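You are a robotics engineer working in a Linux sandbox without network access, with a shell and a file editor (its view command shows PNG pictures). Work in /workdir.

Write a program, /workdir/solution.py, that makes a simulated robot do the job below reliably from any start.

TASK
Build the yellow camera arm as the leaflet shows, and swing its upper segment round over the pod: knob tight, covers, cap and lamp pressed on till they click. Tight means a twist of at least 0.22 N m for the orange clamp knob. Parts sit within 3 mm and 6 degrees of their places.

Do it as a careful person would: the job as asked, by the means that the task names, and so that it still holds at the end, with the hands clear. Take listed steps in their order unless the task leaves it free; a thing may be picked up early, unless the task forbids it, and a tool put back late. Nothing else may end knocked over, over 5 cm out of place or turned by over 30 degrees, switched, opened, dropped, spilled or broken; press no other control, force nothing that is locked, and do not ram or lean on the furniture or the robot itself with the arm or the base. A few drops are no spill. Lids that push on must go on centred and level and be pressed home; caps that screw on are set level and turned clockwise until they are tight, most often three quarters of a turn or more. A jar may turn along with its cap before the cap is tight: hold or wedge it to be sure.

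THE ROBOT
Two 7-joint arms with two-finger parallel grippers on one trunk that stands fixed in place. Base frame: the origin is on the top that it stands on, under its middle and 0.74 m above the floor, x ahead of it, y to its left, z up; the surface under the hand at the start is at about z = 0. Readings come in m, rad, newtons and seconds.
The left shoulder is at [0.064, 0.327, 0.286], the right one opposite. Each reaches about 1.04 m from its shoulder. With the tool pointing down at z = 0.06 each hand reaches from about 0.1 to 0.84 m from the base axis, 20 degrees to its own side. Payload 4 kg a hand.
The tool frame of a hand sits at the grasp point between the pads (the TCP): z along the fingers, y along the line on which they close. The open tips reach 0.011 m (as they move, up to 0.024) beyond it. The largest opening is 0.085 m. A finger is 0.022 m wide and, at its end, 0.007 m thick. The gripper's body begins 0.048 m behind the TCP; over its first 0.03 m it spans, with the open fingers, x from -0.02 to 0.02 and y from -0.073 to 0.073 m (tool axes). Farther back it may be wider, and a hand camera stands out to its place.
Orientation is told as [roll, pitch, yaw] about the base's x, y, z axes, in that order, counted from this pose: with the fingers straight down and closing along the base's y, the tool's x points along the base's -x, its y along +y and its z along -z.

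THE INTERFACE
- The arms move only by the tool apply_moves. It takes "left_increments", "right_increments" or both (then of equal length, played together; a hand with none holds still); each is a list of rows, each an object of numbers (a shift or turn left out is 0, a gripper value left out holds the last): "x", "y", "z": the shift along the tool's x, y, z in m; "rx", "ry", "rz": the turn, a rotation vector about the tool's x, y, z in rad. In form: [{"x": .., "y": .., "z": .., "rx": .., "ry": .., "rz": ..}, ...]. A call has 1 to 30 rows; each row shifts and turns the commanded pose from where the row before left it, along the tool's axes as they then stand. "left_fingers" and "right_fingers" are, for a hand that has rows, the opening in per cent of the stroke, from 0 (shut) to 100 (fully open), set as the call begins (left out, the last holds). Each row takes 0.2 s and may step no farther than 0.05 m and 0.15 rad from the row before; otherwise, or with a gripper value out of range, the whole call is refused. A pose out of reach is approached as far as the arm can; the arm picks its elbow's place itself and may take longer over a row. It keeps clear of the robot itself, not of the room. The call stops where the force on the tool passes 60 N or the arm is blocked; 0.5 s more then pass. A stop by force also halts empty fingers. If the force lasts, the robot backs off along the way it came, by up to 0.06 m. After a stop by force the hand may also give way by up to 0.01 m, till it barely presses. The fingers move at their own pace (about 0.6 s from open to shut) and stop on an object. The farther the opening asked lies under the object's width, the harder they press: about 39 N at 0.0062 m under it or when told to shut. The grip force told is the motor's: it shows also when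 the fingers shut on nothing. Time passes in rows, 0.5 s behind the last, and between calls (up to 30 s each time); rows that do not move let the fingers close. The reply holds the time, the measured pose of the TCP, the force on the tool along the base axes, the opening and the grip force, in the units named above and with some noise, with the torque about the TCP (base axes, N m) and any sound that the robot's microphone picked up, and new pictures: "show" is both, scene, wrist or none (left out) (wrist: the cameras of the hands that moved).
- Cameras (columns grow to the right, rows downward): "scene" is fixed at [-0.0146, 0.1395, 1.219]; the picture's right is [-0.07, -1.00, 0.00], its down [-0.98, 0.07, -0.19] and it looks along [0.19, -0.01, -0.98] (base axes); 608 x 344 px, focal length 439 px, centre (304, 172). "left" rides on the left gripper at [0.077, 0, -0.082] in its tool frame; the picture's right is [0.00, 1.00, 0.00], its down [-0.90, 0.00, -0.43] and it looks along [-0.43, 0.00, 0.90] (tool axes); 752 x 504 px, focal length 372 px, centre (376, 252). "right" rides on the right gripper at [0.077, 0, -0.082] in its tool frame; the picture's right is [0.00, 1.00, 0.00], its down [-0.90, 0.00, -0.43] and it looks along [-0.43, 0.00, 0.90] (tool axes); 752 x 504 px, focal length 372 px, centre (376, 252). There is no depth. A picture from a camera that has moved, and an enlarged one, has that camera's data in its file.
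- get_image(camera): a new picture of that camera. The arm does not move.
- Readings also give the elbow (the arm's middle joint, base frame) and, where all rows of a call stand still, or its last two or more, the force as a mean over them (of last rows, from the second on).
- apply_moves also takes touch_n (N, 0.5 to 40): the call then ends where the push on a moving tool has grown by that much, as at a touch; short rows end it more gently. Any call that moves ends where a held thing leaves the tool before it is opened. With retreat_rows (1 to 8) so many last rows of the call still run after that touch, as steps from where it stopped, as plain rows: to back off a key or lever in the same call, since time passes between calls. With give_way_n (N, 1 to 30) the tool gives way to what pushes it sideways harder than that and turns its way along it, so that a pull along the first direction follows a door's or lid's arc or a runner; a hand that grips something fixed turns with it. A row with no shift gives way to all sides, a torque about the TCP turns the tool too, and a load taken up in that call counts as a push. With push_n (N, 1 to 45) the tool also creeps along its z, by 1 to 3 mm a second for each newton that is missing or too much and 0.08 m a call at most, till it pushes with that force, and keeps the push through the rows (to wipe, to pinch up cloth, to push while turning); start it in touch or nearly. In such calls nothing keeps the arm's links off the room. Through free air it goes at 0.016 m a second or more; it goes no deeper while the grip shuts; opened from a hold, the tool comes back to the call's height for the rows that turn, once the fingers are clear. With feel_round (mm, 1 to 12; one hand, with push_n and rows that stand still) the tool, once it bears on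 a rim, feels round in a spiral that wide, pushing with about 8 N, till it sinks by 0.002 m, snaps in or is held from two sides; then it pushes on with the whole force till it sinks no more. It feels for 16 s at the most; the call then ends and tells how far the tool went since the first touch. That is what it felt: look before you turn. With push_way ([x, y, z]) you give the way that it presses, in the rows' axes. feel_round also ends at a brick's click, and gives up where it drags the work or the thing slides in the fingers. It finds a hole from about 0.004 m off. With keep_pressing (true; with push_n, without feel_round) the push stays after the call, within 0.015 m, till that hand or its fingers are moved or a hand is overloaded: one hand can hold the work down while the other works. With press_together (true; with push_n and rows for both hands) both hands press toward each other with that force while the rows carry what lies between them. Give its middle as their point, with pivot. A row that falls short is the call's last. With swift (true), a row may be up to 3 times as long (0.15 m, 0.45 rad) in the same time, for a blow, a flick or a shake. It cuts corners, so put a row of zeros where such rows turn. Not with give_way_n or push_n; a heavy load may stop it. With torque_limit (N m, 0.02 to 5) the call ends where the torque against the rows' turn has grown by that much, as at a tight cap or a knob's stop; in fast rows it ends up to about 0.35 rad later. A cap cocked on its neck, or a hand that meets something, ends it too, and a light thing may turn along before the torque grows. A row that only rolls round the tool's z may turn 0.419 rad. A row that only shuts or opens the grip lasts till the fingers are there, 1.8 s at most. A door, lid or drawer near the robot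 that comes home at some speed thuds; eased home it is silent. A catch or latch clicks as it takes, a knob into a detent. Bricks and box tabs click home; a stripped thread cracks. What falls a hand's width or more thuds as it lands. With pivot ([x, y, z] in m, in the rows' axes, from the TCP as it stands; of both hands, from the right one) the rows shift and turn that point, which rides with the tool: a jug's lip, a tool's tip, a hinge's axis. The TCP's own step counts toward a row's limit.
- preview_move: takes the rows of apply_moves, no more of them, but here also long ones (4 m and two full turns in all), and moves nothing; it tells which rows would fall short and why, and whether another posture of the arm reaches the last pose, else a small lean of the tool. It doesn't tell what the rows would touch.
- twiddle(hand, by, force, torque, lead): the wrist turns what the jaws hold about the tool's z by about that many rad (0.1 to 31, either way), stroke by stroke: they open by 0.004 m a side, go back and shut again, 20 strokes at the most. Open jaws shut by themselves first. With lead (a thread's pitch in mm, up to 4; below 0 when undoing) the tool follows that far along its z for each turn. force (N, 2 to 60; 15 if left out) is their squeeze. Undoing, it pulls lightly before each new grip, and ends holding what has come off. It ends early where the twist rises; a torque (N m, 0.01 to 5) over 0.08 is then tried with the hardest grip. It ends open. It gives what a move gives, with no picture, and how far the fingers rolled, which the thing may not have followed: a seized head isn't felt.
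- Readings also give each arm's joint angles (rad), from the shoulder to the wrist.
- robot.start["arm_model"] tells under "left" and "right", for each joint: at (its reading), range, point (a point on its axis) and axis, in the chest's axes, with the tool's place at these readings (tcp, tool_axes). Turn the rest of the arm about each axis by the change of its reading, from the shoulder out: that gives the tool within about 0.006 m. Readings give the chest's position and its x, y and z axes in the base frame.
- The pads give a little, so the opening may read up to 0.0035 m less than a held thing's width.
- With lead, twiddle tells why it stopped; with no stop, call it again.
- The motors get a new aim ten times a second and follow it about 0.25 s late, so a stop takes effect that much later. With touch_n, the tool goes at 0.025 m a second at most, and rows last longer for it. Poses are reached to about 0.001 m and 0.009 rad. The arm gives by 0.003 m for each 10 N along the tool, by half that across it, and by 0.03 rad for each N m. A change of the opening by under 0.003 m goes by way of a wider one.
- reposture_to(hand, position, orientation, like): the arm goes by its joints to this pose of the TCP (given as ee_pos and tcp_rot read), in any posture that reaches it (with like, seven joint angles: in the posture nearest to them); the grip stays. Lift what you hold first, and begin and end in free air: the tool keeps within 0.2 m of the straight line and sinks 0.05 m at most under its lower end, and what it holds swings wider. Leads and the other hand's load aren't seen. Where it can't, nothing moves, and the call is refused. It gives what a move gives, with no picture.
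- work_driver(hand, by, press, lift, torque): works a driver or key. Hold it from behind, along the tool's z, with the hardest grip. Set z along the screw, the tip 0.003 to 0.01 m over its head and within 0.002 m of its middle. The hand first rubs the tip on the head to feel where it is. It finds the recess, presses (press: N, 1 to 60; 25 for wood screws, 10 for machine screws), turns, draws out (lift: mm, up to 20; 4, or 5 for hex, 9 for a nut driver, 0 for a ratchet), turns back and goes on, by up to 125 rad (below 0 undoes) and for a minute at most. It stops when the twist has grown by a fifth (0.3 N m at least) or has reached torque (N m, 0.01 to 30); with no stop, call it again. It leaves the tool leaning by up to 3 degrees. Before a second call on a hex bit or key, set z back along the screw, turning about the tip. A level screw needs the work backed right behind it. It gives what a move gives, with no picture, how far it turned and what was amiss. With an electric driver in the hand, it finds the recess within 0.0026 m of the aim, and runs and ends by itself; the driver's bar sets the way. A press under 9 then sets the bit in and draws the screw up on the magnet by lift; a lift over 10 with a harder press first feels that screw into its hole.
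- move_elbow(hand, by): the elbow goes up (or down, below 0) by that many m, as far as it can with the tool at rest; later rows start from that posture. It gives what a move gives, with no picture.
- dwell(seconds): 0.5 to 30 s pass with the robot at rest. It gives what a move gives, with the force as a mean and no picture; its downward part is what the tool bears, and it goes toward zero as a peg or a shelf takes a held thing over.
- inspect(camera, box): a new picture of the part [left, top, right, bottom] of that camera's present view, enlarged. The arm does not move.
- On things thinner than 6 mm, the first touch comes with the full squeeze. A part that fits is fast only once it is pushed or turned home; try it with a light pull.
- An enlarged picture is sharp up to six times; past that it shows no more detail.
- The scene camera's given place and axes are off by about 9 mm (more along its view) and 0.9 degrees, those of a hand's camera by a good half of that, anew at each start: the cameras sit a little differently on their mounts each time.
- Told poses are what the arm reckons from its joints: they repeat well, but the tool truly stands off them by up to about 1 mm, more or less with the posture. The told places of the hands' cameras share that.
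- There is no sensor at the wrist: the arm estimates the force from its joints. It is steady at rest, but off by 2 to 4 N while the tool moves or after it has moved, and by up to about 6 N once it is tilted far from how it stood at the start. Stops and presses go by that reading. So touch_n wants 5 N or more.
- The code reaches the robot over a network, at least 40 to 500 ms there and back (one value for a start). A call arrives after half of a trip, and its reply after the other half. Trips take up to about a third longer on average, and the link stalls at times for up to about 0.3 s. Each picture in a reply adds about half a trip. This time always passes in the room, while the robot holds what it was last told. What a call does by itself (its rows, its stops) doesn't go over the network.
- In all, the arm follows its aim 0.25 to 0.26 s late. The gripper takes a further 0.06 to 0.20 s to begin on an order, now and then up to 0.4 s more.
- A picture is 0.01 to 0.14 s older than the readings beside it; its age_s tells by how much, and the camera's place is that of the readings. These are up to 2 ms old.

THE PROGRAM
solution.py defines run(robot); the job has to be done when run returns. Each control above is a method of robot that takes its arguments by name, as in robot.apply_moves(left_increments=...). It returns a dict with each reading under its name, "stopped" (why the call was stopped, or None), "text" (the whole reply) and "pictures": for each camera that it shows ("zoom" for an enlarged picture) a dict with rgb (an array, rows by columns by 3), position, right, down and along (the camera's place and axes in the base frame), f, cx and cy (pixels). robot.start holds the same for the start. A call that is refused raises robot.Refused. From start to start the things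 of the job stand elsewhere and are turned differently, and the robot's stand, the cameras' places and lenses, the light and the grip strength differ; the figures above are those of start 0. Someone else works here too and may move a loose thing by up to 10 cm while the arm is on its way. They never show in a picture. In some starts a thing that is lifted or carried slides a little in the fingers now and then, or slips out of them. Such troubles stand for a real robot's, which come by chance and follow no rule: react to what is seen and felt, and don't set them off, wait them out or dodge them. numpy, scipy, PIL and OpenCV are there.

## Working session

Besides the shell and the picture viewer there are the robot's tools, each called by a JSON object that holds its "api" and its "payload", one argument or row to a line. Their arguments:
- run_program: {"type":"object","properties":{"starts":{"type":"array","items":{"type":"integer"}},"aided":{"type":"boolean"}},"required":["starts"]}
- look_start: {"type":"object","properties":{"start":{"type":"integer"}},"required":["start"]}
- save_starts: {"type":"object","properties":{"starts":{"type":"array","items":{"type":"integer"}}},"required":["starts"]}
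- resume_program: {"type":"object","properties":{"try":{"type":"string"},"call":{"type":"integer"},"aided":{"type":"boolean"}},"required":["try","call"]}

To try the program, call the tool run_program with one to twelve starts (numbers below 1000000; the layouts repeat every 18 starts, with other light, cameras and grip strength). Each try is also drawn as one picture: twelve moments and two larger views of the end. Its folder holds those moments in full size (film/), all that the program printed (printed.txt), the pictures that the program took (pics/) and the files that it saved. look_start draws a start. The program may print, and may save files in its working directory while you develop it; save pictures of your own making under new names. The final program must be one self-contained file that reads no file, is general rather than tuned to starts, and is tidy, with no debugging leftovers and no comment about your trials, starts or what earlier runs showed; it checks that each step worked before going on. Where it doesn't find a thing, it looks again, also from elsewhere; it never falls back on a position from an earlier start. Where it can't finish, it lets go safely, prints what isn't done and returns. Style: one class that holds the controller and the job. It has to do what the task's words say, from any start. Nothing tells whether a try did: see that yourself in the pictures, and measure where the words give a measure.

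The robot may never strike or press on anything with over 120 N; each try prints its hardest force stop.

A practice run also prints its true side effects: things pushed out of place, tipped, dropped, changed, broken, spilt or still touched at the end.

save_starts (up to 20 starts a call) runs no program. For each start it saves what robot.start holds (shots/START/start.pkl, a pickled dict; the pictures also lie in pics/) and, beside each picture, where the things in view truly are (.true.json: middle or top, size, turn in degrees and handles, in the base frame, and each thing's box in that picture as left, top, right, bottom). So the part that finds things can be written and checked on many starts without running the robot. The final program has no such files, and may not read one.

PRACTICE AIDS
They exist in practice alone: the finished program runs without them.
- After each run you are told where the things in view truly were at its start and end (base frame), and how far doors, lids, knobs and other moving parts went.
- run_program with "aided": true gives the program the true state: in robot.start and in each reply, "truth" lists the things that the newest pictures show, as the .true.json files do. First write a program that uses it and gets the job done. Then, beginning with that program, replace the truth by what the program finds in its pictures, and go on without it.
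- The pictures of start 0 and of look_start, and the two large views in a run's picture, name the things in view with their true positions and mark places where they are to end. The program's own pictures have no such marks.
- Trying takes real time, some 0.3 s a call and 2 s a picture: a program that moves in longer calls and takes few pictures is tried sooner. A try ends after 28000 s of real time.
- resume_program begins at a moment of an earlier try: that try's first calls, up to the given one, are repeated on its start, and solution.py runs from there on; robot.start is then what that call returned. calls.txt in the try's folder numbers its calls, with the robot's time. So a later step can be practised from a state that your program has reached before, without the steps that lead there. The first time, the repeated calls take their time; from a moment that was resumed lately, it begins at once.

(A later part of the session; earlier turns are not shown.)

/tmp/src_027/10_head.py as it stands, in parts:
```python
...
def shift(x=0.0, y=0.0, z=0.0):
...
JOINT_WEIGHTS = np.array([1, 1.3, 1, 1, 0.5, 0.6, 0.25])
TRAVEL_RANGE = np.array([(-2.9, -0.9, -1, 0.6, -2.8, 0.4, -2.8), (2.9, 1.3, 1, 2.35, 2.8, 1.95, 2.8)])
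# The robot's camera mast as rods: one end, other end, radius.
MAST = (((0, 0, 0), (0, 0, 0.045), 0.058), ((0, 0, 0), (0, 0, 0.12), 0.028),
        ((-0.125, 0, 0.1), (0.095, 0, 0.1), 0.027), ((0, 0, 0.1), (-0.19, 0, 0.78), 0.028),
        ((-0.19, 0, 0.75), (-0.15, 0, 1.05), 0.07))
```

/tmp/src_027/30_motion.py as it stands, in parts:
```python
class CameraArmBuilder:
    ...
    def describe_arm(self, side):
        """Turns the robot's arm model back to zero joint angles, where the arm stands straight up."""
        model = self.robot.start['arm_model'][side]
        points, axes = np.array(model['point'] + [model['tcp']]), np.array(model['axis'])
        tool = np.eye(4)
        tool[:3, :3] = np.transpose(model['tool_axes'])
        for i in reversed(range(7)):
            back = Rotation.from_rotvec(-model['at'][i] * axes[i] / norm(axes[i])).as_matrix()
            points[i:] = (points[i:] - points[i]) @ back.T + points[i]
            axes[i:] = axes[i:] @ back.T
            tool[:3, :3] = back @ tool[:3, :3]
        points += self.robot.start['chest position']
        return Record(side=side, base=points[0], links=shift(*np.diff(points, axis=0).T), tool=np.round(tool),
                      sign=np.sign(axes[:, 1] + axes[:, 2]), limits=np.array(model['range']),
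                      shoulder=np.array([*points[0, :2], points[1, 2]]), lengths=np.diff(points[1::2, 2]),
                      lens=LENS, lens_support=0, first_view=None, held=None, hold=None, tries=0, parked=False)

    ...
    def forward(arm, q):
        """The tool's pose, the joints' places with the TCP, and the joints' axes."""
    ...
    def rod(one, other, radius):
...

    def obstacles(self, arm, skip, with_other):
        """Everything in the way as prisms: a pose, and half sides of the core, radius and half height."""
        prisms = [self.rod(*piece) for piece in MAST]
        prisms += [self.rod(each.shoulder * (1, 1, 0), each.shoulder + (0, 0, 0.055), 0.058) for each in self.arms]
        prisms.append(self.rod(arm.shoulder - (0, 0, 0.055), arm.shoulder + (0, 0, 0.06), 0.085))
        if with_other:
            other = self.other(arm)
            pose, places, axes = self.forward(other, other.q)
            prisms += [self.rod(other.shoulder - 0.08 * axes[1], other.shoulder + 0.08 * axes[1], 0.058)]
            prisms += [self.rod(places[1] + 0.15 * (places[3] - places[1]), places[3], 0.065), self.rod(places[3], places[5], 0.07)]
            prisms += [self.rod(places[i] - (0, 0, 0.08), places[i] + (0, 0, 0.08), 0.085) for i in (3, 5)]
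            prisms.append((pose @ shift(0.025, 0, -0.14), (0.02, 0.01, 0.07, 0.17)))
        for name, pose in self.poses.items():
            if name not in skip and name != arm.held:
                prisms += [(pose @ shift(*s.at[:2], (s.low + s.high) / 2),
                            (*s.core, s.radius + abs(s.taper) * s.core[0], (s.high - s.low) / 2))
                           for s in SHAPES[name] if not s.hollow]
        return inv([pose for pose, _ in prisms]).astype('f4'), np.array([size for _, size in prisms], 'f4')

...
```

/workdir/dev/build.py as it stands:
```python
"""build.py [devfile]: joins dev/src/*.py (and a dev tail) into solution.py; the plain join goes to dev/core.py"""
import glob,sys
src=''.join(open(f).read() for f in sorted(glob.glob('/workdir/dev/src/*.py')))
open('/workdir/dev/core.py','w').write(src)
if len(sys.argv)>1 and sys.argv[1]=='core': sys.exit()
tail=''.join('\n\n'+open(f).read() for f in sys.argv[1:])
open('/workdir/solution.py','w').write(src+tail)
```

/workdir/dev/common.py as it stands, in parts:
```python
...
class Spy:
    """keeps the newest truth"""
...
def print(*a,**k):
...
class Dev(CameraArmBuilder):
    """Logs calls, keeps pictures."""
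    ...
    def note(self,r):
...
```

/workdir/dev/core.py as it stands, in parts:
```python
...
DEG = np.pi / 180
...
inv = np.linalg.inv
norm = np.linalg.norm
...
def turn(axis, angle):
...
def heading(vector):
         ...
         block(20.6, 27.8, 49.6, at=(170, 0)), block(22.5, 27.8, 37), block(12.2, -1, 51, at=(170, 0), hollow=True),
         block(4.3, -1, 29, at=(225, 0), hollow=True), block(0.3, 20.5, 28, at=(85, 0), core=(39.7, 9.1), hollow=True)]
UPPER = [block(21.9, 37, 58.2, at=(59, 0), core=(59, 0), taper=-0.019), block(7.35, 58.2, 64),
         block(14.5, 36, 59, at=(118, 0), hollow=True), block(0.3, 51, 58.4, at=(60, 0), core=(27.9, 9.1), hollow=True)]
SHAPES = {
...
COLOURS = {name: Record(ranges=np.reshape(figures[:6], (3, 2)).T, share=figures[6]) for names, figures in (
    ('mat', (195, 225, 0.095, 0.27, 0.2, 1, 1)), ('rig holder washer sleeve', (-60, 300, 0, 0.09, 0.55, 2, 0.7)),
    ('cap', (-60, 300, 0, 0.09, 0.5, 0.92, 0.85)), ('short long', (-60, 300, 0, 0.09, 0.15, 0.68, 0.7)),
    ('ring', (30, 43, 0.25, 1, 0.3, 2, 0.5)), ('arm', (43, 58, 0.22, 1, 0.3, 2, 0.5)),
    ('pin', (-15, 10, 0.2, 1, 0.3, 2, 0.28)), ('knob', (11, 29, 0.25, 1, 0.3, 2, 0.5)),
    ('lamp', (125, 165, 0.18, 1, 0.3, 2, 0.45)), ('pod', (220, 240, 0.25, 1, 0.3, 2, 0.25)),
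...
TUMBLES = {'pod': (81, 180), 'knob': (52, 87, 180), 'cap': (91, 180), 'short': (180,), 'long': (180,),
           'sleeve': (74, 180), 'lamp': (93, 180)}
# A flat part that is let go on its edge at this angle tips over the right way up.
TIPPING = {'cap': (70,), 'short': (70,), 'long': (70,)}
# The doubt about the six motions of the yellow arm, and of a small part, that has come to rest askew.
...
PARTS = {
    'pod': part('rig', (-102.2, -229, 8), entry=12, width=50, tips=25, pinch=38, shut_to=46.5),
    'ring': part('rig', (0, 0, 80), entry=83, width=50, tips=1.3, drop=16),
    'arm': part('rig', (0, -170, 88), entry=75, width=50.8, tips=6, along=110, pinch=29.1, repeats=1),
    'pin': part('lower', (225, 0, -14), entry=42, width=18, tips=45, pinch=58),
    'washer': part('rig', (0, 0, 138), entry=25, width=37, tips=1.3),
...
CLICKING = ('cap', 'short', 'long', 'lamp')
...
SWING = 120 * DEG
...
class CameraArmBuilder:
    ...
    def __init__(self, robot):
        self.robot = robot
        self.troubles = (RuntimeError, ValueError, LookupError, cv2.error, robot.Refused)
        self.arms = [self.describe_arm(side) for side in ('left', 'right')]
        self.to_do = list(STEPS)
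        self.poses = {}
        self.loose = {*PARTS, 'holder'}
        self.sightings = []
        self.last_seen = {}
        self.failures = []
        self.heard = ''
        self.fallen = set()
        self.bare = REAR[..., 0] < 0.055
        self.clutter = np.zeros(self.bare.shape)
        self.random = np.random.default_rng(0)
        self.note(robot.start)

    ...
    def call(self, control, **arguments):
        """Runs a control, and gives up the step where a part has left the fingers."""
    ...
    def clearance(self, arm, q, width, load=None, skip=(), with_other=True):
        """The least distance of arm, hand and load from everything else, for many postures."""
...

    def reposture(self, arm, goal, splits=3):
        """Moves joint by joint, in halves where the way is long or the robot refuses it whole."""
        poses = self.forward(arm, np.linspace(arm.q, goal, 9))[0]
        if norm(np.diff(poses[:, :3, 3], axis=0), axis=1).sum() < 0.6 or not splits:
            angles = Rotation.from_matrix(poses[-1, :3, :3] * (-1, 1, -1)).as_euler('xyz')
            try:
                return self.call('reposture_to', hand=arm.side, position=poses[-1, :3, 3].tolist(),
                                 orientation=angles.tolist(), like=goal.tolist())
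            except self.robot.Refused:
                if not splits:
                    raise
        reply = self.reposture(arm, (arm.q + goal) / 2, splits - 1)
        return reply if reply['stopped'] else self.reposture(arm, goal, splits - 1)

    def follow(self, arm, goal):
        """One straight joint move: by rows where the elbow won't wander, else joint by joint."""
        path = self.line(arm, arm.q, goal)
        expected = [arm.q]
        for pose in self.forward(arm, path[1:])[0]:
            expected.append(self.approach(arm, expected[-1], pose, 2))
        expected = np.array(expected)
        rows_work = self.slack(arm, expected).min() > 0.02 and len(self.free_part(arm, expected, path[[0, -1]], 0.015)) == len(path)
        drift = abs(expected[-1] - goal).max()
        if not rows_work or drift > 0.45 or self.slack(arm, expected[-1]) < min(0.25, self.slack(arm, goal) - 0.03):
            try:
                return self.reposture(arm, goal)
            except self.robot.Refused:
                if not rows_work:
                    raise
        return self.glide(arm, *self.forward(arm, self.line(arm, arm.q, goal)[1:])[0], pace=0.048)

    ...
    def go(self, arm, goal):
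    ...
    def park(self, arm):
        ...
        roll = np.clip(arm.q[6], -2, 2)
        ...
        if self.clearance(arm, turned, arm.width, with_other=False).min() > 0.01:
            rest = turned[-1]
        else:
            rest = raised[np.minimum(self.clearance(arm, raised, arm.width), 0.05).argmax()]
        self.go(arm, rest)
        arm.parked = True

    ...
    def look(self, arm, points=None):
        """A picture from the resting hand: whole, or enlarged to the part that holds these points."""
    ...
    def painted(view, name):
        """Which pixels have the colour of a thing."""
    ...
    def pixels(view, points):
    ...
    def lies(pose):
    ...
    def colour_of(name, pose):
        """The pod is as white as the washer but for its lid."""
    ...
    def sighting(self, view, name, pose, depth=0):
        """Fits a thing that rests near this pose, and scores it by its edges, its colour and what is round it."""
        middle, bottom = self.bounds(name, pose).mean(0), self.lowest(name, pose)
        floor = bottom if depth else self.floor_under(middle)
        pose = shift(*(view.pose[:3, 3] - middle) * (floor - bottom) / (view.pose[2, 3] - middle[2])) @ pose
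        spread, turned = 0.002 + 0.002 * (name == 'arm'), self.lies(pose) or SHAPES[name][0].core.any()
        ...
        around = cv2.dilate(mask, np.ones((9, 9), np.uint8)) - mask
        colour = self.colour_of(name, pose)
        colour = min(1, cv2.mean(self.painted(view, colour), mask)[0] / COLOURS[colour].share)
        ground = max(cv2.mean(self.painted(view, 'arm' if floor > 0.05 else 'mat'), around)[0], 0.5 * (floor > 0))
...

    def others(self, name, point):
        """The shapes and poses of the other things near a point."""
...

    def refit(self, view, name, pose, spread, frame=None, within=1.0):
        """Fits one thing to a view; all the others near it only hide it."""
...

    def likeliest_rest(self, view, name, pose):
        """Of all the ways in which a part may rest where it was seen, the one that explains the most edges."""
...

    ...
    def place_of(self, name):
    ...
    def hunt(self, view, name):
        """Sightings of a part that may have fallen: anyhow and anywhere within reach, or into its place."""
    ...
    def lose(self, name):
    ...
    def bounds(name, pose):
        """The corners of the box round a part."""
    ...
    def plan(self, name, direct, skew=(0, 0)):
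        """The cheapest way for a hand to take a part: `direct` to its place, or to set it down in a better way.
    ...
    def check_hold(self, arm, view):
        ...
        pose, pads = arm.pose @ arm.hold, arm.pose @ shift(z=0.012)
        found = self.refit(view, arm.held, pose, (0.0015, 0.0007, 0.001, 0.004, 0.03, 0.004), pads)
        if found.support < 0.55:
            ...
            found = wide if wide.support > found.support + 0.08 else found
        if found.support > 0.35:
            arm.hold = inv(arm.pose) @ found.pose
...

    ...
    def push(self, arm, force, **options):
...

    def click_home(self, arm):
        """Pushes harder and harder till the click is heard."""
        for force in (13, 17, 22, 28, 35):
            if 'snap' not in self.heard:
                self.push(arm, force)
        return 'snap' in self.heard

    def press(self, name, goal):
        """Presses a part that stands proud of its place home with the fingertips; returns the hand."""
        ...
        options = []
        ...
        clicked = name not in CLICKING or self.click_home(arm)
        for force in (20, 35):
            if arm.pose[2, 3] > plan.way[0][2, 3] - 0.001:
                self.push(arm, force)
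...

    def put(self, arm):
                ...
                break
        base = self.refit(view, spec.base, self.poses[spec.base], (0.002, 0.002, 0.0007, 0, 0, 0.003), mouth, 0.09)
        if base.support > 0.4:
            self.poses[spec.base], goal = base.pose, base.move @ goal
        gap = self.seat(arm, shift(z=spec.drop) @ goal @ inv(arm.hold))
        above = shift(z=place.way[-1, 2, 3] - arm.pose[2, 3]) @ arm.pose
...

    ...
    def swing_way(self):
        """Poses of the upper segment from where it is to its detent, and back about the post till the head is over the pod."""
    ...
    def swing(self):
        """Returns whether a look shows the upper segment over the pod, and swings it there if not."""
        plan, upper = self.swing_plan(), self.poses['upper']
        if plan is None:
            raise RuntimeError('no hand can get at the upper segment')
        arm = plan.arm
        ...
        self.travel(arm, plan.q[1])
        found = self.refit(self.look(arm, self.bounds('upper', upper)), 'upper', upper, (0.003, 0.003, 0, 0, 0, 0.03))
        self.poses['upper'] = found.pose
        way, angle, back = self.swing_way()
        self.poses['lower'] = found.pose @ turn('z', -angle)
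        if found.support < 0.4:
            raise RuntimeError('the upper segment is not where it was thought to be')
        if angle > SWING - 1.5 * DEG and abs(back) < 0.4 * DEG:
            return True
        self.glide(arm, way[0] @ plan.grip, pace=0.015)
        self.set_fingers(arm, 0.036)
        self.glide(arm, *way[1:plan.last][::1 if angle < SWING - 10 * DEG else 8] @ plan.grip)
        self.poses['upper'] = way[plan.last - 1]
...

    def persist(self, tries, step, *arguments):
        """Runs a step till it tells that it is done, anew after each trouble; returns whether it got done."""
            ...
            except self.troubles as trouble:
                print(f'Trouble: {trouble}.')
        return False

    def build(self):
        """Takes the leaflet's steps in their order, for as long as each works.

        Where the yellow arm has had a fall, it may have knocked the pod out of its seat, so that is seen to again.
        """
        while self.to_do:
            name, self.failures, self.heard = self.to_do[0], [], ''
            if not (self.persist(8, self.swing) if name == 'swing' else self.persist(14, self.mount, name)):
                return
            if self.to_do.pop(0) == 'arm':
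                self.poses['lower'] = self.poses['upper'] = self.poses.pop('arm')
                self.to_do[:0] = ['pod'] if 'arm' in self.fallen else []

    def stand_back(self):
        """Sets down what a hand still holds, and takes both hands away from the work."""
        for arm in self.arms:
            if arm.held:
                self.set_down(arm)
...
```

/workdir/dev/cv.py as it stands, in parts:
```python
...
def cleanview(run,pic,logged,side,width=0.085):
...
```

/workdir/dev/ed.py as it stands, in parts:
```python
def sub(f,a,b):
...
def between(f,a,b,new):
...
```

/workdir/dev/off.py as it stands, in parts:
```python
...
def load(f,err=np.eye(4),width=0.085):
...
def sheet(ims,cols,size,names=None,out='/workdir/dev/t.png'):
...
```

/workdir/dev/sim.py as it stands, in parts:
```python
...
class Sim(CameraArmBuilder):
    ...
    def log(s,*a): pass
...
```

View /workdir/dev/t.png

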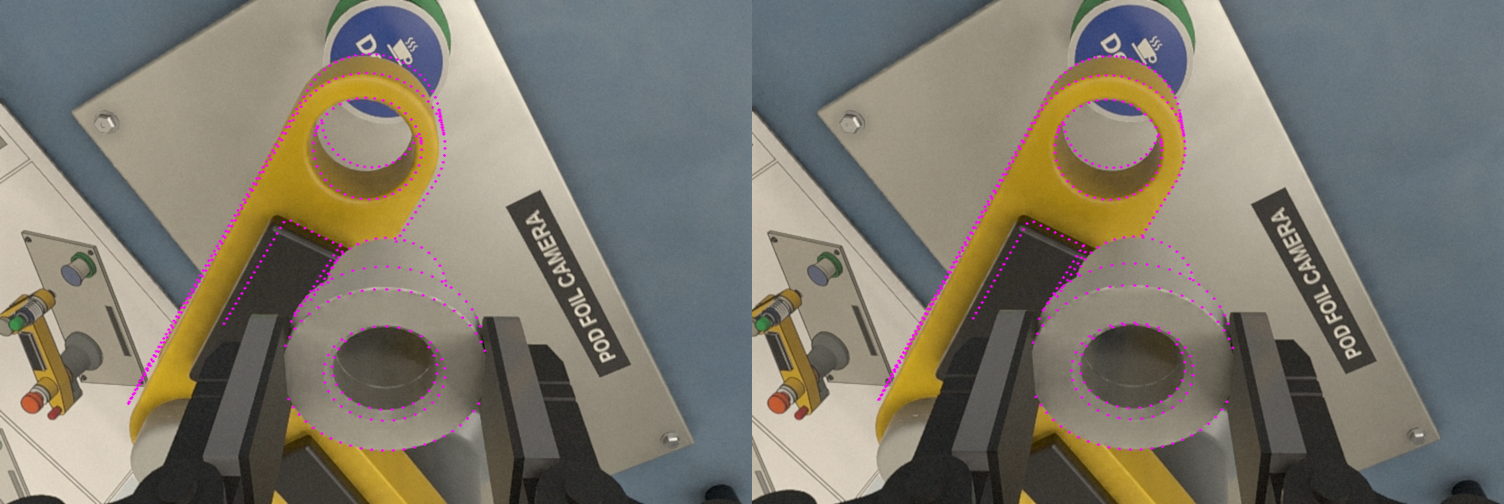

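```bash
cd /workdir/dev; python3 - <<'E'
from ed import *
# slots, rests on edge, tame way points
sub('20','core=(39.7, 9.1)','core=(40.15, 9.1)')
sub('20','core=(27.9, 9.1)','core=(28.1, 9.1)')
sub('20',"""           'sleeve': (74, 180), 'lamp': (93, 180)}""","""           'sleeve': (74, 180), 'lamp': (93, 180), 'ring': (90,), 'washer': (90,)}""")
sub('20',"TIPPING = {'cap': (70,), 'short': (70,), 'long': (70,)}","TIPPING = dict.fromkeys(('ring', 'washer', 'cap', 'short', 'long'), (70,))")
sub('10',"[(-2.9, -0.9, -1, 0.6, -2.8, 0.4, -2.8), (2.9, 1.3, 1, 2.35, 2.8, 1.95, 2.8)]","[(-2.8, -0.4, -1, 0.6, -2, 0.4, -2.7), (2.8, 1.3, 1, 2.35, 2, 1.9, 2.7)]") if 'TRAVEL_RANGE' in open('src/10_head.py').read() else sub('20',"[(-2.9, -0.9, -1, 0.6, -2.8, 0.4, -2.8), (2.9, 1.3, 1, 2.35, 2.8, 1.95, 2.8)]","[(-2.8, -0.4, -1, 0.6, -2, 0.4, -2.7), (2.8, 1.3, 1, 2.35, 2, 1.9, 2.7)]")
# the other arm at rest
sub('30',"held=None, hold=None, tries=0, parked=False)","held=None, hold=None, tries=0, parked=False, rest=None)")
between('30','    def obstacles(self, arm, skip, with_other):','        for name, pose in self.poses.items():','''    def obstacles(self, arm, skip, ahead):
        """Everything in the way as prisms: a pose, and half sides of the core, radius and half height.

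        When planning `ahead`, the other arm counts as parked, where it will be by then.
        """
        other = self.other(arm)
        prisms = [self.rod(*piece) for piece in MAST]
        prisms += [self.rod(each.shoulder * (1, 1, 0), each.shoulder + (0, 0, 0.055), 0.058) for each in self.arms]
        prisms.append(self.rod(arm.shoulder - (0, 0, 0.055), arm.shoulder + (0, 0, 0.06), 0.085))
        if not ahead or other.rest is not None:
            pose, places, axes = self.forward(other, other.rest if ahead else other.q)
            prisms += [self.rod(other.shoulder - 0.08 * axes[1], other.shoulder + 0.08 * axes[1], 0.058)]
            prisms += [self.rod(places[1] + 0.15 * (places[3] - places[1]), places[3], 0.065), self.rod(places[3], places[5], 0.07)]
            prisms += [self.rod(places[i] - (0, 0, 0.08), places[i] + (0, 0, 0.08), 0.085) for i in (3, 5)]
            prisms.append((pose @ shift(0.025, 0, -0.14), (0.02, 0.01, 0.07, 0.17)))
''')
E
grep -n "with_other\|, False)" src/* | cut -c1-170; sed -n '/def obstacles/,/return inv/p' src/30_motion.py | tail -12; cat ed.py; cat sims.sh
```

```text
src/30_motion.py:178:    def thing_distance(self, arm, points, skip, with_other):
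src/30_motion.py:180:        frames, sizes = self.obstacles(arm, skip, with_other)
src/30_motion.py:196:    def clearance(self, arm, q, width, load=None, skip=(), with_other=True):
src/30_motion.py:202:        things = self.thing_distance(arm, centres, skip, with_other)
src/30_motion.py:310:        if self.clearance(arm, turned, arm.width, with_other=False).min() > 0.01:
src/50_finding.py:209:        seen = [each for each in seen if self.thing_distance(self.arms[0], each.middle, self.loose, False) > 0
src/50_finding.py:282:            usable = (slack > 0.1) & (self.clearance(arm, q, FULLY_OPEN, with_other=False) > 0.03) & (arm.held is None)
src/60_handling.py:59:            clear = self.clearance(arm, q[usable].reshape(-1, 7), width, skip=skip, with_other=False)
src/60_handling.py:84:            shut = self.clearance(arm, q[:, 0], spec.width, None, {name}, with_other=False)
src/60_handling.py:85:            room = self.clearance(arm, q[:, -1], spec.width, self.load_balls(name, hold), {name}, with_other=False)
src/60_handling.py:135:        room = (self.thing_distance(arm, centres, (), False) - balls[:, 3]).min(1)
src/60_handling.py:147:            onward = self.plan(name, True) or self.plan(name, False)
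src/60_handling.py:278:        for first in (True, False, False, False):
        if not ahead or other.rest is not None:
            pose, places, axes = self.forward(other, other.rest if ahead else other.q)
            prisms += [self.rod(other.shoulder - 0.08 * axes[1], other.shoulder + 0.08 * axes[1], 0.058)]
            prisms += [self.rod(places[1] + 0.15 * (places[3] - places[1]), places[3], 0.065), self.rod(places[3], places[5], 0.07)]
            prisms += [self.rod(places[i] - (0, 0, 0.08), places[i] + (0, 0, 0.08), 0.085) for i in (3, 5)]
            prisms.append((pose @ shift(0.025, 0, -0.14), (0.02, 0.01, 0.07, 0.17)))
        for name, pose in self.poses.items():
            if name not in skip and name != arm.held:
                prisms += [(pose @ shift(*s.at[:2], (s.low + s.high) / 2),
                            (*s.core, s.radius + abs(s.taper) * s.core[0], (s.high - s.low) / 2))
                           for s in SHAPES[name] if not s.hollow]
        return inv([pose for pose, _ in prisms]).astype('f4'), np.array([size for _, size in prisms], 'f4')
def sub(f,a,b):
    import glob
    p=glob.glob('/workdir/dev/src/'+f+'*')[0] if f[0].isdigit() else '/workdir/dev/'+f
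    s=open(p).read(); assert s.count(a)==1,(f,s.count(a),a); open(p,'w').write(s.replace(a,b))
def between(f,a,b,new):
    import glob
    p=glob.glob('/workdir/dev/src/'+f+'*')[0]; s=open(p).read(); i=s.index(a); j=s.index(b,i) if b else len(s); open(p,'w').write(s[:i]+new+s[j:])
#!/bin/bash
cd /workdir/dev; python3 build.py core; rm -f /tmp/fail_* /tmp/end_*
(timeout ${TO:-270} python3 sim.py $1 > /tmp/s0.txt 2>&1 & timeout ${TO:-270} python3 sim.py $2 > /tmp/s1.txt 2>&1; wait); cat /tmp/s0.txt /tmp/s1.txt | sed -e 's/[0-9]* [0-9]* ok; //g' | cut -c1-250; echo; grep -oh ' ok' /tmp/s0.txt /tmp/s1.txt | wc -l
```

```bash
cd /workdir/dev; python3 - <<'E'
from ed import *
import glob
for p in glob.glob('src/*.py'):
    s=open(p).read()
    s=s.replace('with_other=False','ahead=True').replace('with_other=True','ahead=False').replace('with_other','ahead')
    s=s.replace("self.loose, False) > 0","self.loose, True) > 0").replace("centres, (), False)","centres, (), True)")
    open(p,'w').write(s)
between('30','    def reposture(self, arm, goal, splits=3):','    def follow(','''    def reposture(self, arm, goal, splits=3):
        """Moves joint by joint, in halves where the way is long or sags, or the robot refuses it whole."""
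        poses = self.forward(arm, np.linspace(arm.q, goal, 9))[0]
        way = poses[:, :3, 3]
        if norm(np.diff(way, axis=0), axis=1).sum() < 0.6 and way[:, 2].min() > way[[0, -1], 2].min() - 0.04 or not splits:
            angles = Rotation.from_matrix(poses[-1, :3, :3] * (-1, 1, -1)).as_euler('xyz')
            try:
                reply = self.call('reposture_to', hand=arm.side, position=way[-1].tolist(), orientation=angles.tolist(), like=goal.tolist())
            except self.robot.Refused:
                if not splits:
                    raise
            else:
                if not reply['stopped'] and abs(arm.q - goal).max() > 1:
                    raise RuntimeError(f'the {arm.side} arm took another posture than the one asked for')
                return reply
        reply = self.reposture(arm, (arm.q + goal) / 2, splits - 1)
        return reply if reply['stopped'] else self.reposture(arm, goal, splits - 1)

''')
sub('30','''            rest = turned[-1]
        else:
            rest = raised[np.minimum(self.clearance(arm, raised, arm.width), 0.05).argmax()]
        self.go(arm, rest)
''','''            arm.rest = turned[-1]
        else:
            arm.rest = raised[np.minimum(self.clearance(arm, raised, arm.width), 0.05).argmax()]
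        self.go(arm, arm.rest)
''')
# wide fits
sub('50','''    def likeliest_rest(self, view, name, pose):''','''    def follow_up(self, view, name, pose, spread, wide, frame, within=1.0):
        """Fits a thing near where it was; if that is poor, a `wide` search tells whether it has been shifted."""
        found = self.refit(view, name, pose, spread, frame, within)
        if found.support > 0.55:
            return found
        farther = self.refit(view, name, self.refit(view, name, pose, wide, frame, within).pose, 1.3 * np.array(spread), frame, within)
        return farther if farther.support > found.support + 0.08 else found

    def likeliest_rest(self, view, name, pose):''')
between('60','        found = self.refit(view, arm.held, pose, (0.0015, 0.0007, 0.001, 0.004, 0.03, 0.004), pads)','        if found.support > 0.35:','''        found = self.follow_up(view, arm.held, pose, (0.0015, 0.0007, 0.001, 0.004, 0.03, 0.004), (0.005, 0.0007, 0.005, 0, 0.15, 0), pads)
''')
sub('60','''        base = self.refit(view, spec.base, self.poses[spec.base], (0.002, 0.002, 0.0007, 0, 0, 0.003), mouth, 0.09)
        if base.support > 0.4:
            self.poses[spec.base], goal = base.pose, base.move @ goal
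''','''        before = self.poses[spec.base]
        base = self.follow_up(view, spec.base, before, (0.002, 0.002, 0.0007, 0, 0, 0.003), (0.005, 0.005, 0, 0, 0, 0.015), mouth, 0.09)
        if base.support > 0.4:
            self.poses[spec.base], goal = base.pose, base.pose @ inv(before) @ goal
''')
between('60','    def click_home(self, arm):','    def press(','''    def click_home(self, arm):
        """Pushes harder and harder till the click is heard; a held part that doesn't give is felt into its place."""
        for force in (13, 17, 22, 28):
            if 'snap' not in self.heard:
                self.push(arm, force, **({'feel_round': 3} if arm.held and force > 20 else {}))
        return 'snap' in self.heard

''')
sub('60','''        for force in (20, 35):
            if arm.pose[2, 3] > plan.way[0][2, 3] - 0.001:''','''        for force in (20, 35):
            if name not in CLICKING and arm.pose[2, 3] > plan.way[0][2, 3] - 0.001:''')
# swing
sub('70','''        """Returns whether a look shows the upper segment over the pod, and swings it there if not."""''','''        """Returns whether a look shows the upper segment over the pod, and swings it there if not.

        Once the knob clamps the yellow arm, it is moved only if it is clearly off.
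        """''')
sub('70','''        found = self.refit(self.look(arm, self.bounds('upper', upper)), 'upper', upper, (0.003, 0.003, 0, 0, 0, 0.03))
        self.poses['upper'] = found.pose
        way, angle, back = self.swing_way()
        self.poses['lower'] = found.pose @ turn('z', -angle)
        if found.support < 0.4:
            raise RuntimeError('the upper segment is not where it was thought to be')
        if angle > SWING - 1.5 * DEG and abs(back) < 0.4 * DEG:
''','''        found = self.refit(self.look(arm, self.bounds('upper', upper)), 'upper', upper, (0.003, 0.003, 0, 0, 0, 0.03))
        self.poses['upper'] = found.pose
        way, angle, back = self.swing_way()
        self.poses['lower'] = found.pose @ turn('z', -angle)
        for name, spec in PARTS.items():
            if spec.base != 'rig' and name not in self.loose:
                self.poses[name] = self.place_of(name)
        if found.support < 0.4:
            raise RuntimeError('the upper segment is not where it was thought to be')
        if angle > SWING - 1.5 * DEG and abs(back) < (0.4 if 'knob' in self.to_do else 0.9) * DEG:
''')
E
cat > w1.py <<'E'
from cv import *
B.__dict__.update(pickle.load(open('/workdir/runs/029_start207/state148.pkl','rb')))
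for a in B.arms: a.rest=None
B.lose('washer'); B.failures=[]; ims=[]
for pic in sys.argv[1:]:
    v=cleanview('028_start207',pic,'029_start207',pic[4:]); t=time.time()
    s=sorted(B.hunt(v,'washer'),key=lambda e:-e.score)[:3]
    print(pic,'%.0fs'%(time.time()-t),[(round(e.score,2),(e.middle*1000).round().tolist(),round(np.arccos(e.pose[2,2])/DEG),round(heading(e.pose[:,2])/DEG)) for e in s])
    P=shift(0.157,-0.105,0.0199)@turn('z',21*DEG)@turn('y',np.pi/2)@shift(z=-0.004); px=B.pixels(v,P[None,:3,3])[0].astype(int)
    c=v.rgb[max(px[1]-45,0):px[1]+45,max(px[0]-45,0):px[0]+45]
    if c.size: ims.append(cv2.resize((255*(c/255.)**0.75).astype('u1'),(360,360),interpolation=cv2.INTER_CUBIC))
sheet(ims,4,(360,360))
E
python3 build.py core; python3 w1.py 196_right 200_right 204_right 207_right 218_right 231_left 244_right 247_right
```

```text
196_right 2s [(np.float64(0.23), [409.0, 72.0, 21.0], 90, 97), (np.float64(0.1), [165.0, -120.0, 20.0], 90, 27), (np.float64(0.07), [398.0, 79.0, 22.0], 90, 97)]
200_right 1s [(np.float64(0.19), [155.0, -103.0, 20.0], 90, 21), (np.float64(0.04), [167.0, -108.0, 4.0], 0, 0), (np.float64(0.0), [339.0, 15.0, 142.0], 0, 0)]
204_right 1s [(np.float64(0.03), [-157.0, -22.0, 4.0], 0, 0), (np.float64(0.02), [-175.0, -62.0, 4.0], 0, 0), (np.float64(0.02), [-173.0, -62.0, 4.0], 0, 0)]
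207_right 1s [(np.float64(0.26), [157.0, -102.0, 20.0], 90, 20), (np.float64(0.11), [594.0, -150.0, 30.0], 90, -143), (np.float64(0.06), [152.0, -108.0, 4.0], 0, 0)]
218_right 2s [(np.float64(0.51), [287.0, -103.0, 27.0], 90, 43), (np.float64(0.42), [288.0, -103.0, 29.0], 90, 45), (np.float64(0.3), [161.0, -116.0, 20.0], 90, 22)]
231_left 2s [(np.float64(0.14), [4.0, 299.0, 20.0], 90, -46), (np.float64(0.07), [-87.0, -17.0, 20.0], 90, -21), (np.float64(0.04), [-3.0, 306.0, 21.0], 90, 0)]
244_right 2s [(np.float64(0.17), [329.0, -171.0, 29.0], 90, -168), (np.float64(0.15), [292.0, -134.0, 27.0], 90, 46), (np.float64(0.15), [328.0, -172.0, 28.0], 90, 45)]
247_right 1s [(np.float64(0.17), [625.0, -167.0, 22.0], 90, -135), (np.float64(0.17), [625.0, -167.0, 22.0], 90, 45), (np.float64(0.17), [645.0, -179.0, 20.0], 90, -151)]
```

View /workdir/dev/t.png

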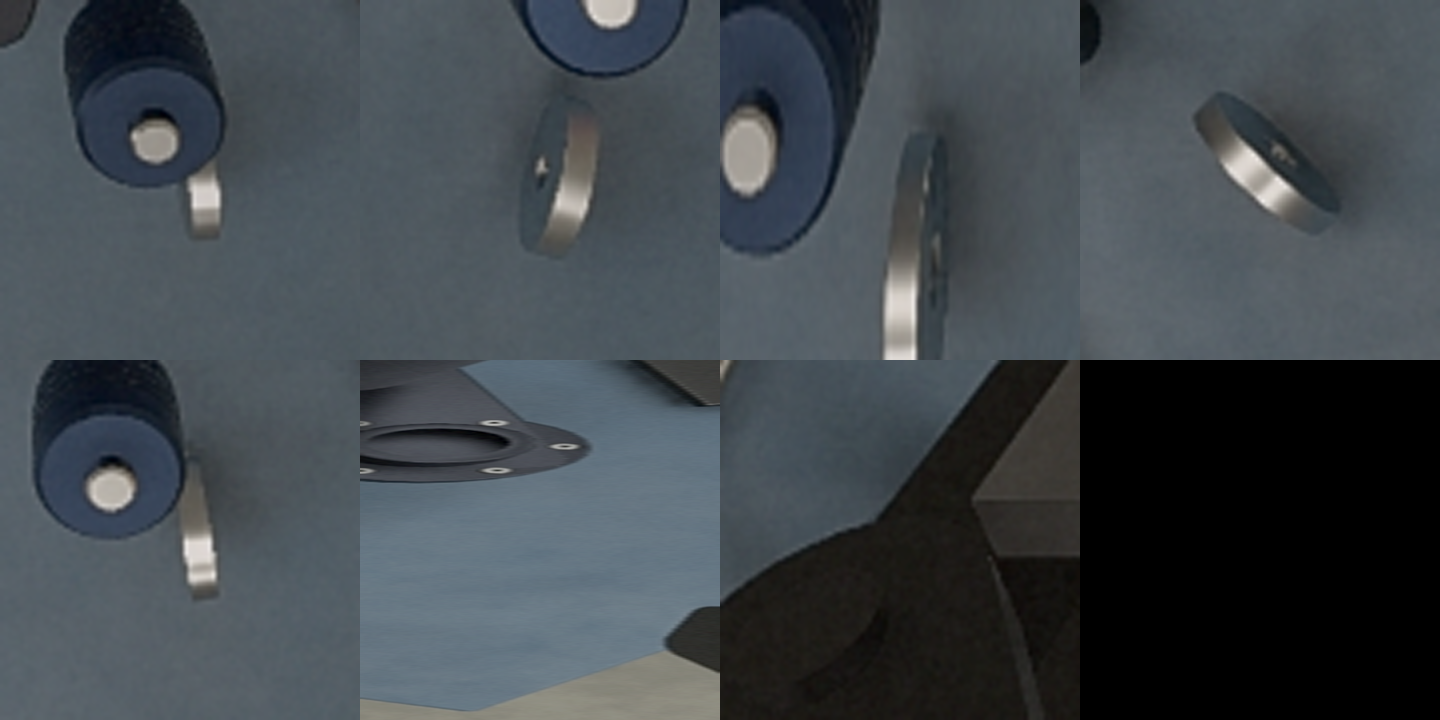

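```bash
cd /workdir/dev; python3 - <<'E'
from ed import *
sub('50','''        """Fits a thing that rests near this pose, and scores it by its edges, its colour and what is round it."""''','''        """Fits a thing that rests near this pose, and scores it by its edges, its colour and what is round it.

        A ring or washer on its edge mirrors the bench but for its rim, and can only be made out on the bare mat.
        """''')
between('50',"        colour = self.colour_of(name, pose)\n        colour = min(1","    def others(",'''        colour, edgewise = self.colour_of(name, pose), name in ('ring', 'washer') and self.lies(pose)
        colour = min(1, cv2.mean(self.painted(view, colour), mask)[0] / COLOURS[colour].share / (0.2 if edgewise else 1))
        ground = cv2.mean(self.painted(view, 'arm' if floor > 0.05 else 'mat'), around)[0]
        ground = ground * (floor == 0) if edgewise else 0.5 + 0.5 * max(ground, 0.5 * (floor > 0))
        return Record(name=name, pose=pose, middle=self.bounds(name, pose).mean(0), askew=False,
                      score=found.support * colour * shown * ground)

''')
sub('30','''        self.fallen = set()
''','''        self.fallen = set()
        self.troubled = False
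''')
sub('70','''                print(f'Trouble: {trouble}.')
''','''                print(f'Trouble: {trouble}.')
                self.troubled = True
''')
between('70','    def build(self):','    def stand_back(','''    def build(self):
        """Takes the leaflet's steps in their order, for as long as each works.

        A fall of the yellow arm may knock the pod out of its seat, and trouble with a part on the clamped arm may
        turn it away from the pod; so these are seen to again.
        """
        while self.to_do:
            name, self.failures, self.heard, self.troubled = self.to_do[0], [], '', False
            if not (self.persist(8, self.swing) if name == 'swing' else self.persist(14, self.mount, name)):
                return
            if self.to_do.pop(0) == 'arm':
                self.poses['lower'] = self.poses['upper'] = self.poses.pop('arm')
                self.to_do[:0] = ['pod'] if 'arm' in self.fallen else []
            if self.troubled and 'knob' not in self.to_do:
                self.persist(3, self.swing)

''')
E
python3 build.py core; python3 w1.py $(ls ../runs/028_start207/pics/*.png | sed 's/.*\///; s/.png//' | awk -F_ '$1>=196 && $1<=290') | sed 's/np.float64//g'
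```

```text
196_right 2s [((0.24), [165.0, -120.0, 20.0], 90, 27), ((0.09), [398.0, 79.0, 22.0], 90, 97), ((0.09), [398.0, 79.0, 22.0], 90, -83)]
200_right 1s [((0.61), [155.0, -103.0, 20.0], 90, 21), ((0.04), [167.0, -108.0, 4.0], 0, 0), ((0.0), [339.0, 15.0, 142.0], 0, 0)]
204_right 1s [((0.03), [-157.0, -22.0, 4.0], 0, 0), ((0.02), [-175.0, -62.0, 4.0], 0, 0), ((0.02), [-173.0, -62.0, 4.0], 0, 0)]
207_right 1s [((0.64), [157.0, -102.0, 20.0], 90, 20), ((0.06), [152.0, -108.0, 4.0], 0, 0), ((0.05), [147.0, -99.0, 4.0], 0, 0)]
210_right 1s [((0.23), [695.0, -205.0, 4.0], 0, 0), ((0.19), [604.0, -113.0, 4.0], 0, 0), ((0.15), [691.0, -179.0, 4.0], 0, 0)]
214_right 1s [((0.2), [631.0, -166.0, 20.0], 90, -135), ((0.19), [630.0, -166.0, 20.0], 90, 45), ((0.18), [640.0, -180.0, 19.0], 90, 45)]
218_right 2s [((0.47), [161.0, -116.0, 20.0], 90, 22), ((0.22), [-152.0, -28.0, 20.0], 90, -11), ((0.06), [338.0, 17.0, 141.0], 0, 0)]
231_left 1s [((0.31), [-87.0, -17.0, 20.0], 90, -21), ((0.15), [-23.0, -57.0, 20.0], 90, -92), ((0.13), [4.0, 299.0, 20.0], 90, -46)]
236_left 1s [((0.0), [339.0, 15.0, 142.0], 0, 0), ((0.0), [339.0, 15.0, 150.0], 0, 0), ((0.0), [339.0, 15.0, 158.0], 0, 0)]
240_left 1s [((0.66), [157.0, -106.0, 20.0], 90, -159), ((0.26), [434.0, 106.0, 20.0], 90, -38), ((0.26), [435.0, 107.0, 19.0], 90, -38)]
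244_right 2s [((0.13), [372.0, -276.0, 4.0], 0, 0), ((0.13), [372.0, -276.0, 4.0], 0, 0), ((0.05), [438.0, -180.0, 12.0], 0, 0)]
247_right 1s [((0.19), [662.0, -210.0, 20.0], 90, 45), ((0.18), [630.0, -164.0, 20.0], 90, -112), ((0.18), [625.0, -167.0, 22.0], 90, -135)]
252_right 1s [((0.31), [16.0, 305.0, 20.0], 90, 12), ((0.22), [192.0, -26.0, 12.0], 0, 0), ((0.19), [8.0, 303.0, 20.0], 90, 9)]
255_right 2s [((0.29), [166.0, -111.0, 20.0], 90, 6), ((0.12), [-141.0, -28.0, 20.0], 90, -158), ((0.06), [169.0, -115.0, 4.0], 0, 0)]
258_right 2s [((0.4), [152.0, -106.0, 19.0], 90, -146), ((0.18), [-158.0, -25.0, 19.0], 90, 27), ((0.15), [-85.0, -11.0, 20.0], 90, 114)]
262_right 1s [((0.75), [157.0, -107.0, 21.0], 90, -160), ((0.39), [162.0, -118.0, 20.0], 90, -150), ((0.36), [162.0, -118.0, 20.0], 90, 30)]
265_right 2s [((0.23), [430.0, -266.0, 12.0], 0, 0), ((0.14), [688.0, -183.0, 4.0], 0, 0), ((0.14), [602.0, -118.0, 4.0], 0, 0)]
268_right 2s [((0.2), [631.0, -168.0, 21.0], 90, 45), ((0.19), [631.0, -168.0, 21.0], 90, -135), ((0.19), [676.0, -184.0, 4.0], 0, 0)]
271_right 1s [((0.03), [4.0, 422.0, 19.0], 90, 74), ((0.0), [5.0, 428.0, 4.0], 0, 0), ((0.0), [339.0, 15.0, 142.0], 0, 0)]
275_right 1s [((0.0), [339.0, 15.0, 142.0], 0, 0), ((0.0), [339.0, 15.0, 150.0], 0, 0), ((0.0), [339.0, 15.0, 158.0], 0, 0)]
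278_right 2s [((0.14), [411.0, 71.0, 20.0], 90, 81), ((0.1), [311.0, 95.0, 12.0], 0, 0), ((0.1), [407.0, 80.0, 22.0], 90, -91)]
281_right 2s [((0.2), [429.0, -263.0, 12.0], 0, 0), ((0.2), [429.0, -263.0, 12.0], 0, 0), ((0.18), [693.0, -204.0, 4.0], 0, 0)]
284_right 1s [((0.16), [372.0, -276.0, 4.0], 0, 0), ((0.14), [372.0, -276.0, 4.0], 0, 0), ((0.06), [444.0, -178.0, 12.0], 0, 0)]
288_right 1s [((0.2), [676.0, -183.0, 4.0], 0, 0), ((0.19), [633.0, -170.0, 21.0], 90, -135), ((0.18), [619.0, -161.0, 19.0], 90, 45)]
```

```bash
cd /workdir/dev; cat > t_p.py <<'E'
def run(robot):
    b=Dev.__new__(Dev); b.__dict__.update(pickle.load(open('/workdir/runs/029_start207/state148.pkl','rb'))); b.robot=Spy(robot); b.troubles=(RuntimeError,ValueError,robot.Refused); b.note(robot.start)
    for a in b.arms: a.rest=None; a.parked=False; a.held=None
    b.poses['washer']=b.arms[1].pose.copy(); b.lose('washer'); b.to_do=['washer','swing','knob'][:1]; b.troubled=False
    try: b.build(); print('left',b.to_do)
    except Exception as e:
        print('FAILED',repr(e)); b.log(traceback.format_exc())
E
python3 build.py common.py t_p.py; (TO=1500 ./sims.sh "0 1 2 3 4 5 6 7 8" "9 10 11 12 13 14 15 16 17" > /tmp/sims.out 2>&1 &) ; head -30 sim.py
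```

```text
"""kinematic stand-in: tests planning over whole jobs with moved and dropped parts"""
from sd import *
import traceback, builtins, warnings; warnings.simplefilter('ignore')
TUM=int(os.environ.get('TUM',0))
class Rob:
    class Refused(Exception): pass
    def __init__(s,i):
        s.start=Fake(i).start; s.b=None; s.r=dict(s.start); s.turned=0; s.worst=[]; s.t=0
    def reply(s,**k):
        return {**s.r,'stopped':None,**k}
    def setq(s,arm,q):
        T=s.b.forward(arm,q)[0]
        s.r[arm.side+'_joint angles']=q.tolist(); s.r[arm.side+'_ee_pos']=T[:3,3].tolist()
        s.r[arm.side+'_tcp_rot']=Rotation.from_matrix(T[:3,:3]*(-1,1,-1)).as_euler('xyz').tolist()
    def apply_moves(s,**k):
        side='left' if 'left_increments' in k else 'right'; arm=s.b.arms[side=='right']; q=arm.q; T=s.b.forward(arm,q)[0]; qs=[]
        for r in k[side+'_increments']:
            st=np.array([r[c] for c in('x','y','z','rx','ry','rz')])
            if norm(st[:3])>0.05 or norm(st[3:])>0.15: raise s.Refused('row')
            T=T@motion(st); q=s.b.approach(arm,q,T,3); qs.append(q); s.t+=0.2
        s.t+=0.7
        sl=s.b.slack(arm,np.array(qs)).min()
        if sl<-0.1: s.worst.append(('slack',round(sl,2),s.b.to_do[0]))
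        s.setq(arm,q)
        if side+'_fingers' in k:
            w=k[side+'_fingers']*0.00085; n=s.b.to_do[0]; g=0
            if n in PARTS and w<PARTS[n].width-0.002 and s.b.grabbing: w,g=PARTS[n].width,20
            s.r[side+'_width']=w; s.r[side+'_gripper_force']=g
        return s.reply(heard='snap')
    def reposture_to(s,hand,position,orientation,like):
```

{"api": "resume_program", "payload": {
  "try": "028_start207",
  "call": 160,
  "aided": true
}}

```text
start 207: the program ran to its end; ended at 429 s after 54 calls; force stops 0; side effects: none; picture: runs/038_start207/film.png
truly, at the start (base frame, m): bronze thrust ring middle [0.217, -0.227, 0.004], turned 139.0 degrees; yellow jointed arm middle [0.506, -0.532, 0.025], turned -52.0 degrees; test pod middle [0.695, -0.421, 0.022], turned -54.0 degrees; thick washer middle [0.014, 0.103, 0.004], turned 77.0 degrees; nylon sleeve middle [0.382, -0.366, 0.015], turned -163.0 degrees; round camera middle [0.116, -0.053, 0.044], turned -170.0 degrees; orange clamp knob middle [0.148, 0.06, 0.014], turned 141.0 degrees; long cable cover middle [0.03, -0.124, 0.007], turned -178.0 degrees; short cable cover middle [0.731, -0.348, 0.007], turned -175.0 degrees; grey elbow cap middle [0.371, -0.283, 0.008], turned 156.0 degrees; green signal lamp middle [0.431, -0.324, 0.013], turned 36.0 degrees; leaflet middle [0.614, -0.015, 0.133], turned -45.0 degrees; camera arm upper segment middle [0.544, -0.582, 0.049], turned to 0.0 degrees (shut 0.0, open 120.0)
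truly, at the end (base frame, m): yellow jointed arm middle [0.384, -0.03, 0.113], turned -45.0 degrees; red locating pin middle [0.301, 0.053, 0.107], turned 128.0 degrees; test pod middle [0.43, -0.221, 0.03], turned -39.0 degrees; thick washer middle [0.339, 0.015, 0.142], turned 150.0 degrees; nylon sleeve middle [0.382, -0.366, 0.015], turned -163.0 degrees; round camera middle [0.117, -0.053, 0.044], turned -176.0 degrees; orange clamp knob middle [0.148, 0.06, 0.014], turned 141.0 degrees; long cable cover middle [0.03, -0.124, 0.007], turned -178.0 degrees; short cable cover middle [0.731, -0.348, 0.007], turned -175.0 degrees; grey elbow cap middle [0.371, -0.283, 0.008], turned 156.0 degrees; green signal lamp middle [0.431, -0.324, 0.013], turned 36.0 degrees; camera arm upper segment middle [0.448, -0.149, 0.135], turned to 120.2 degrees (shut 0.0, open 120.0); leaflet middle [0.614, -0.015, 0.133], turned -45.0 degrees
truly, parts that move: camera arm upper segment turns from 0 (shut) to 120 (open) degrees: 0 at the start, 0 to 120.2 on the way, 120.2 at the end
Trouble: the washer slipped out of the fingers.
left []
```

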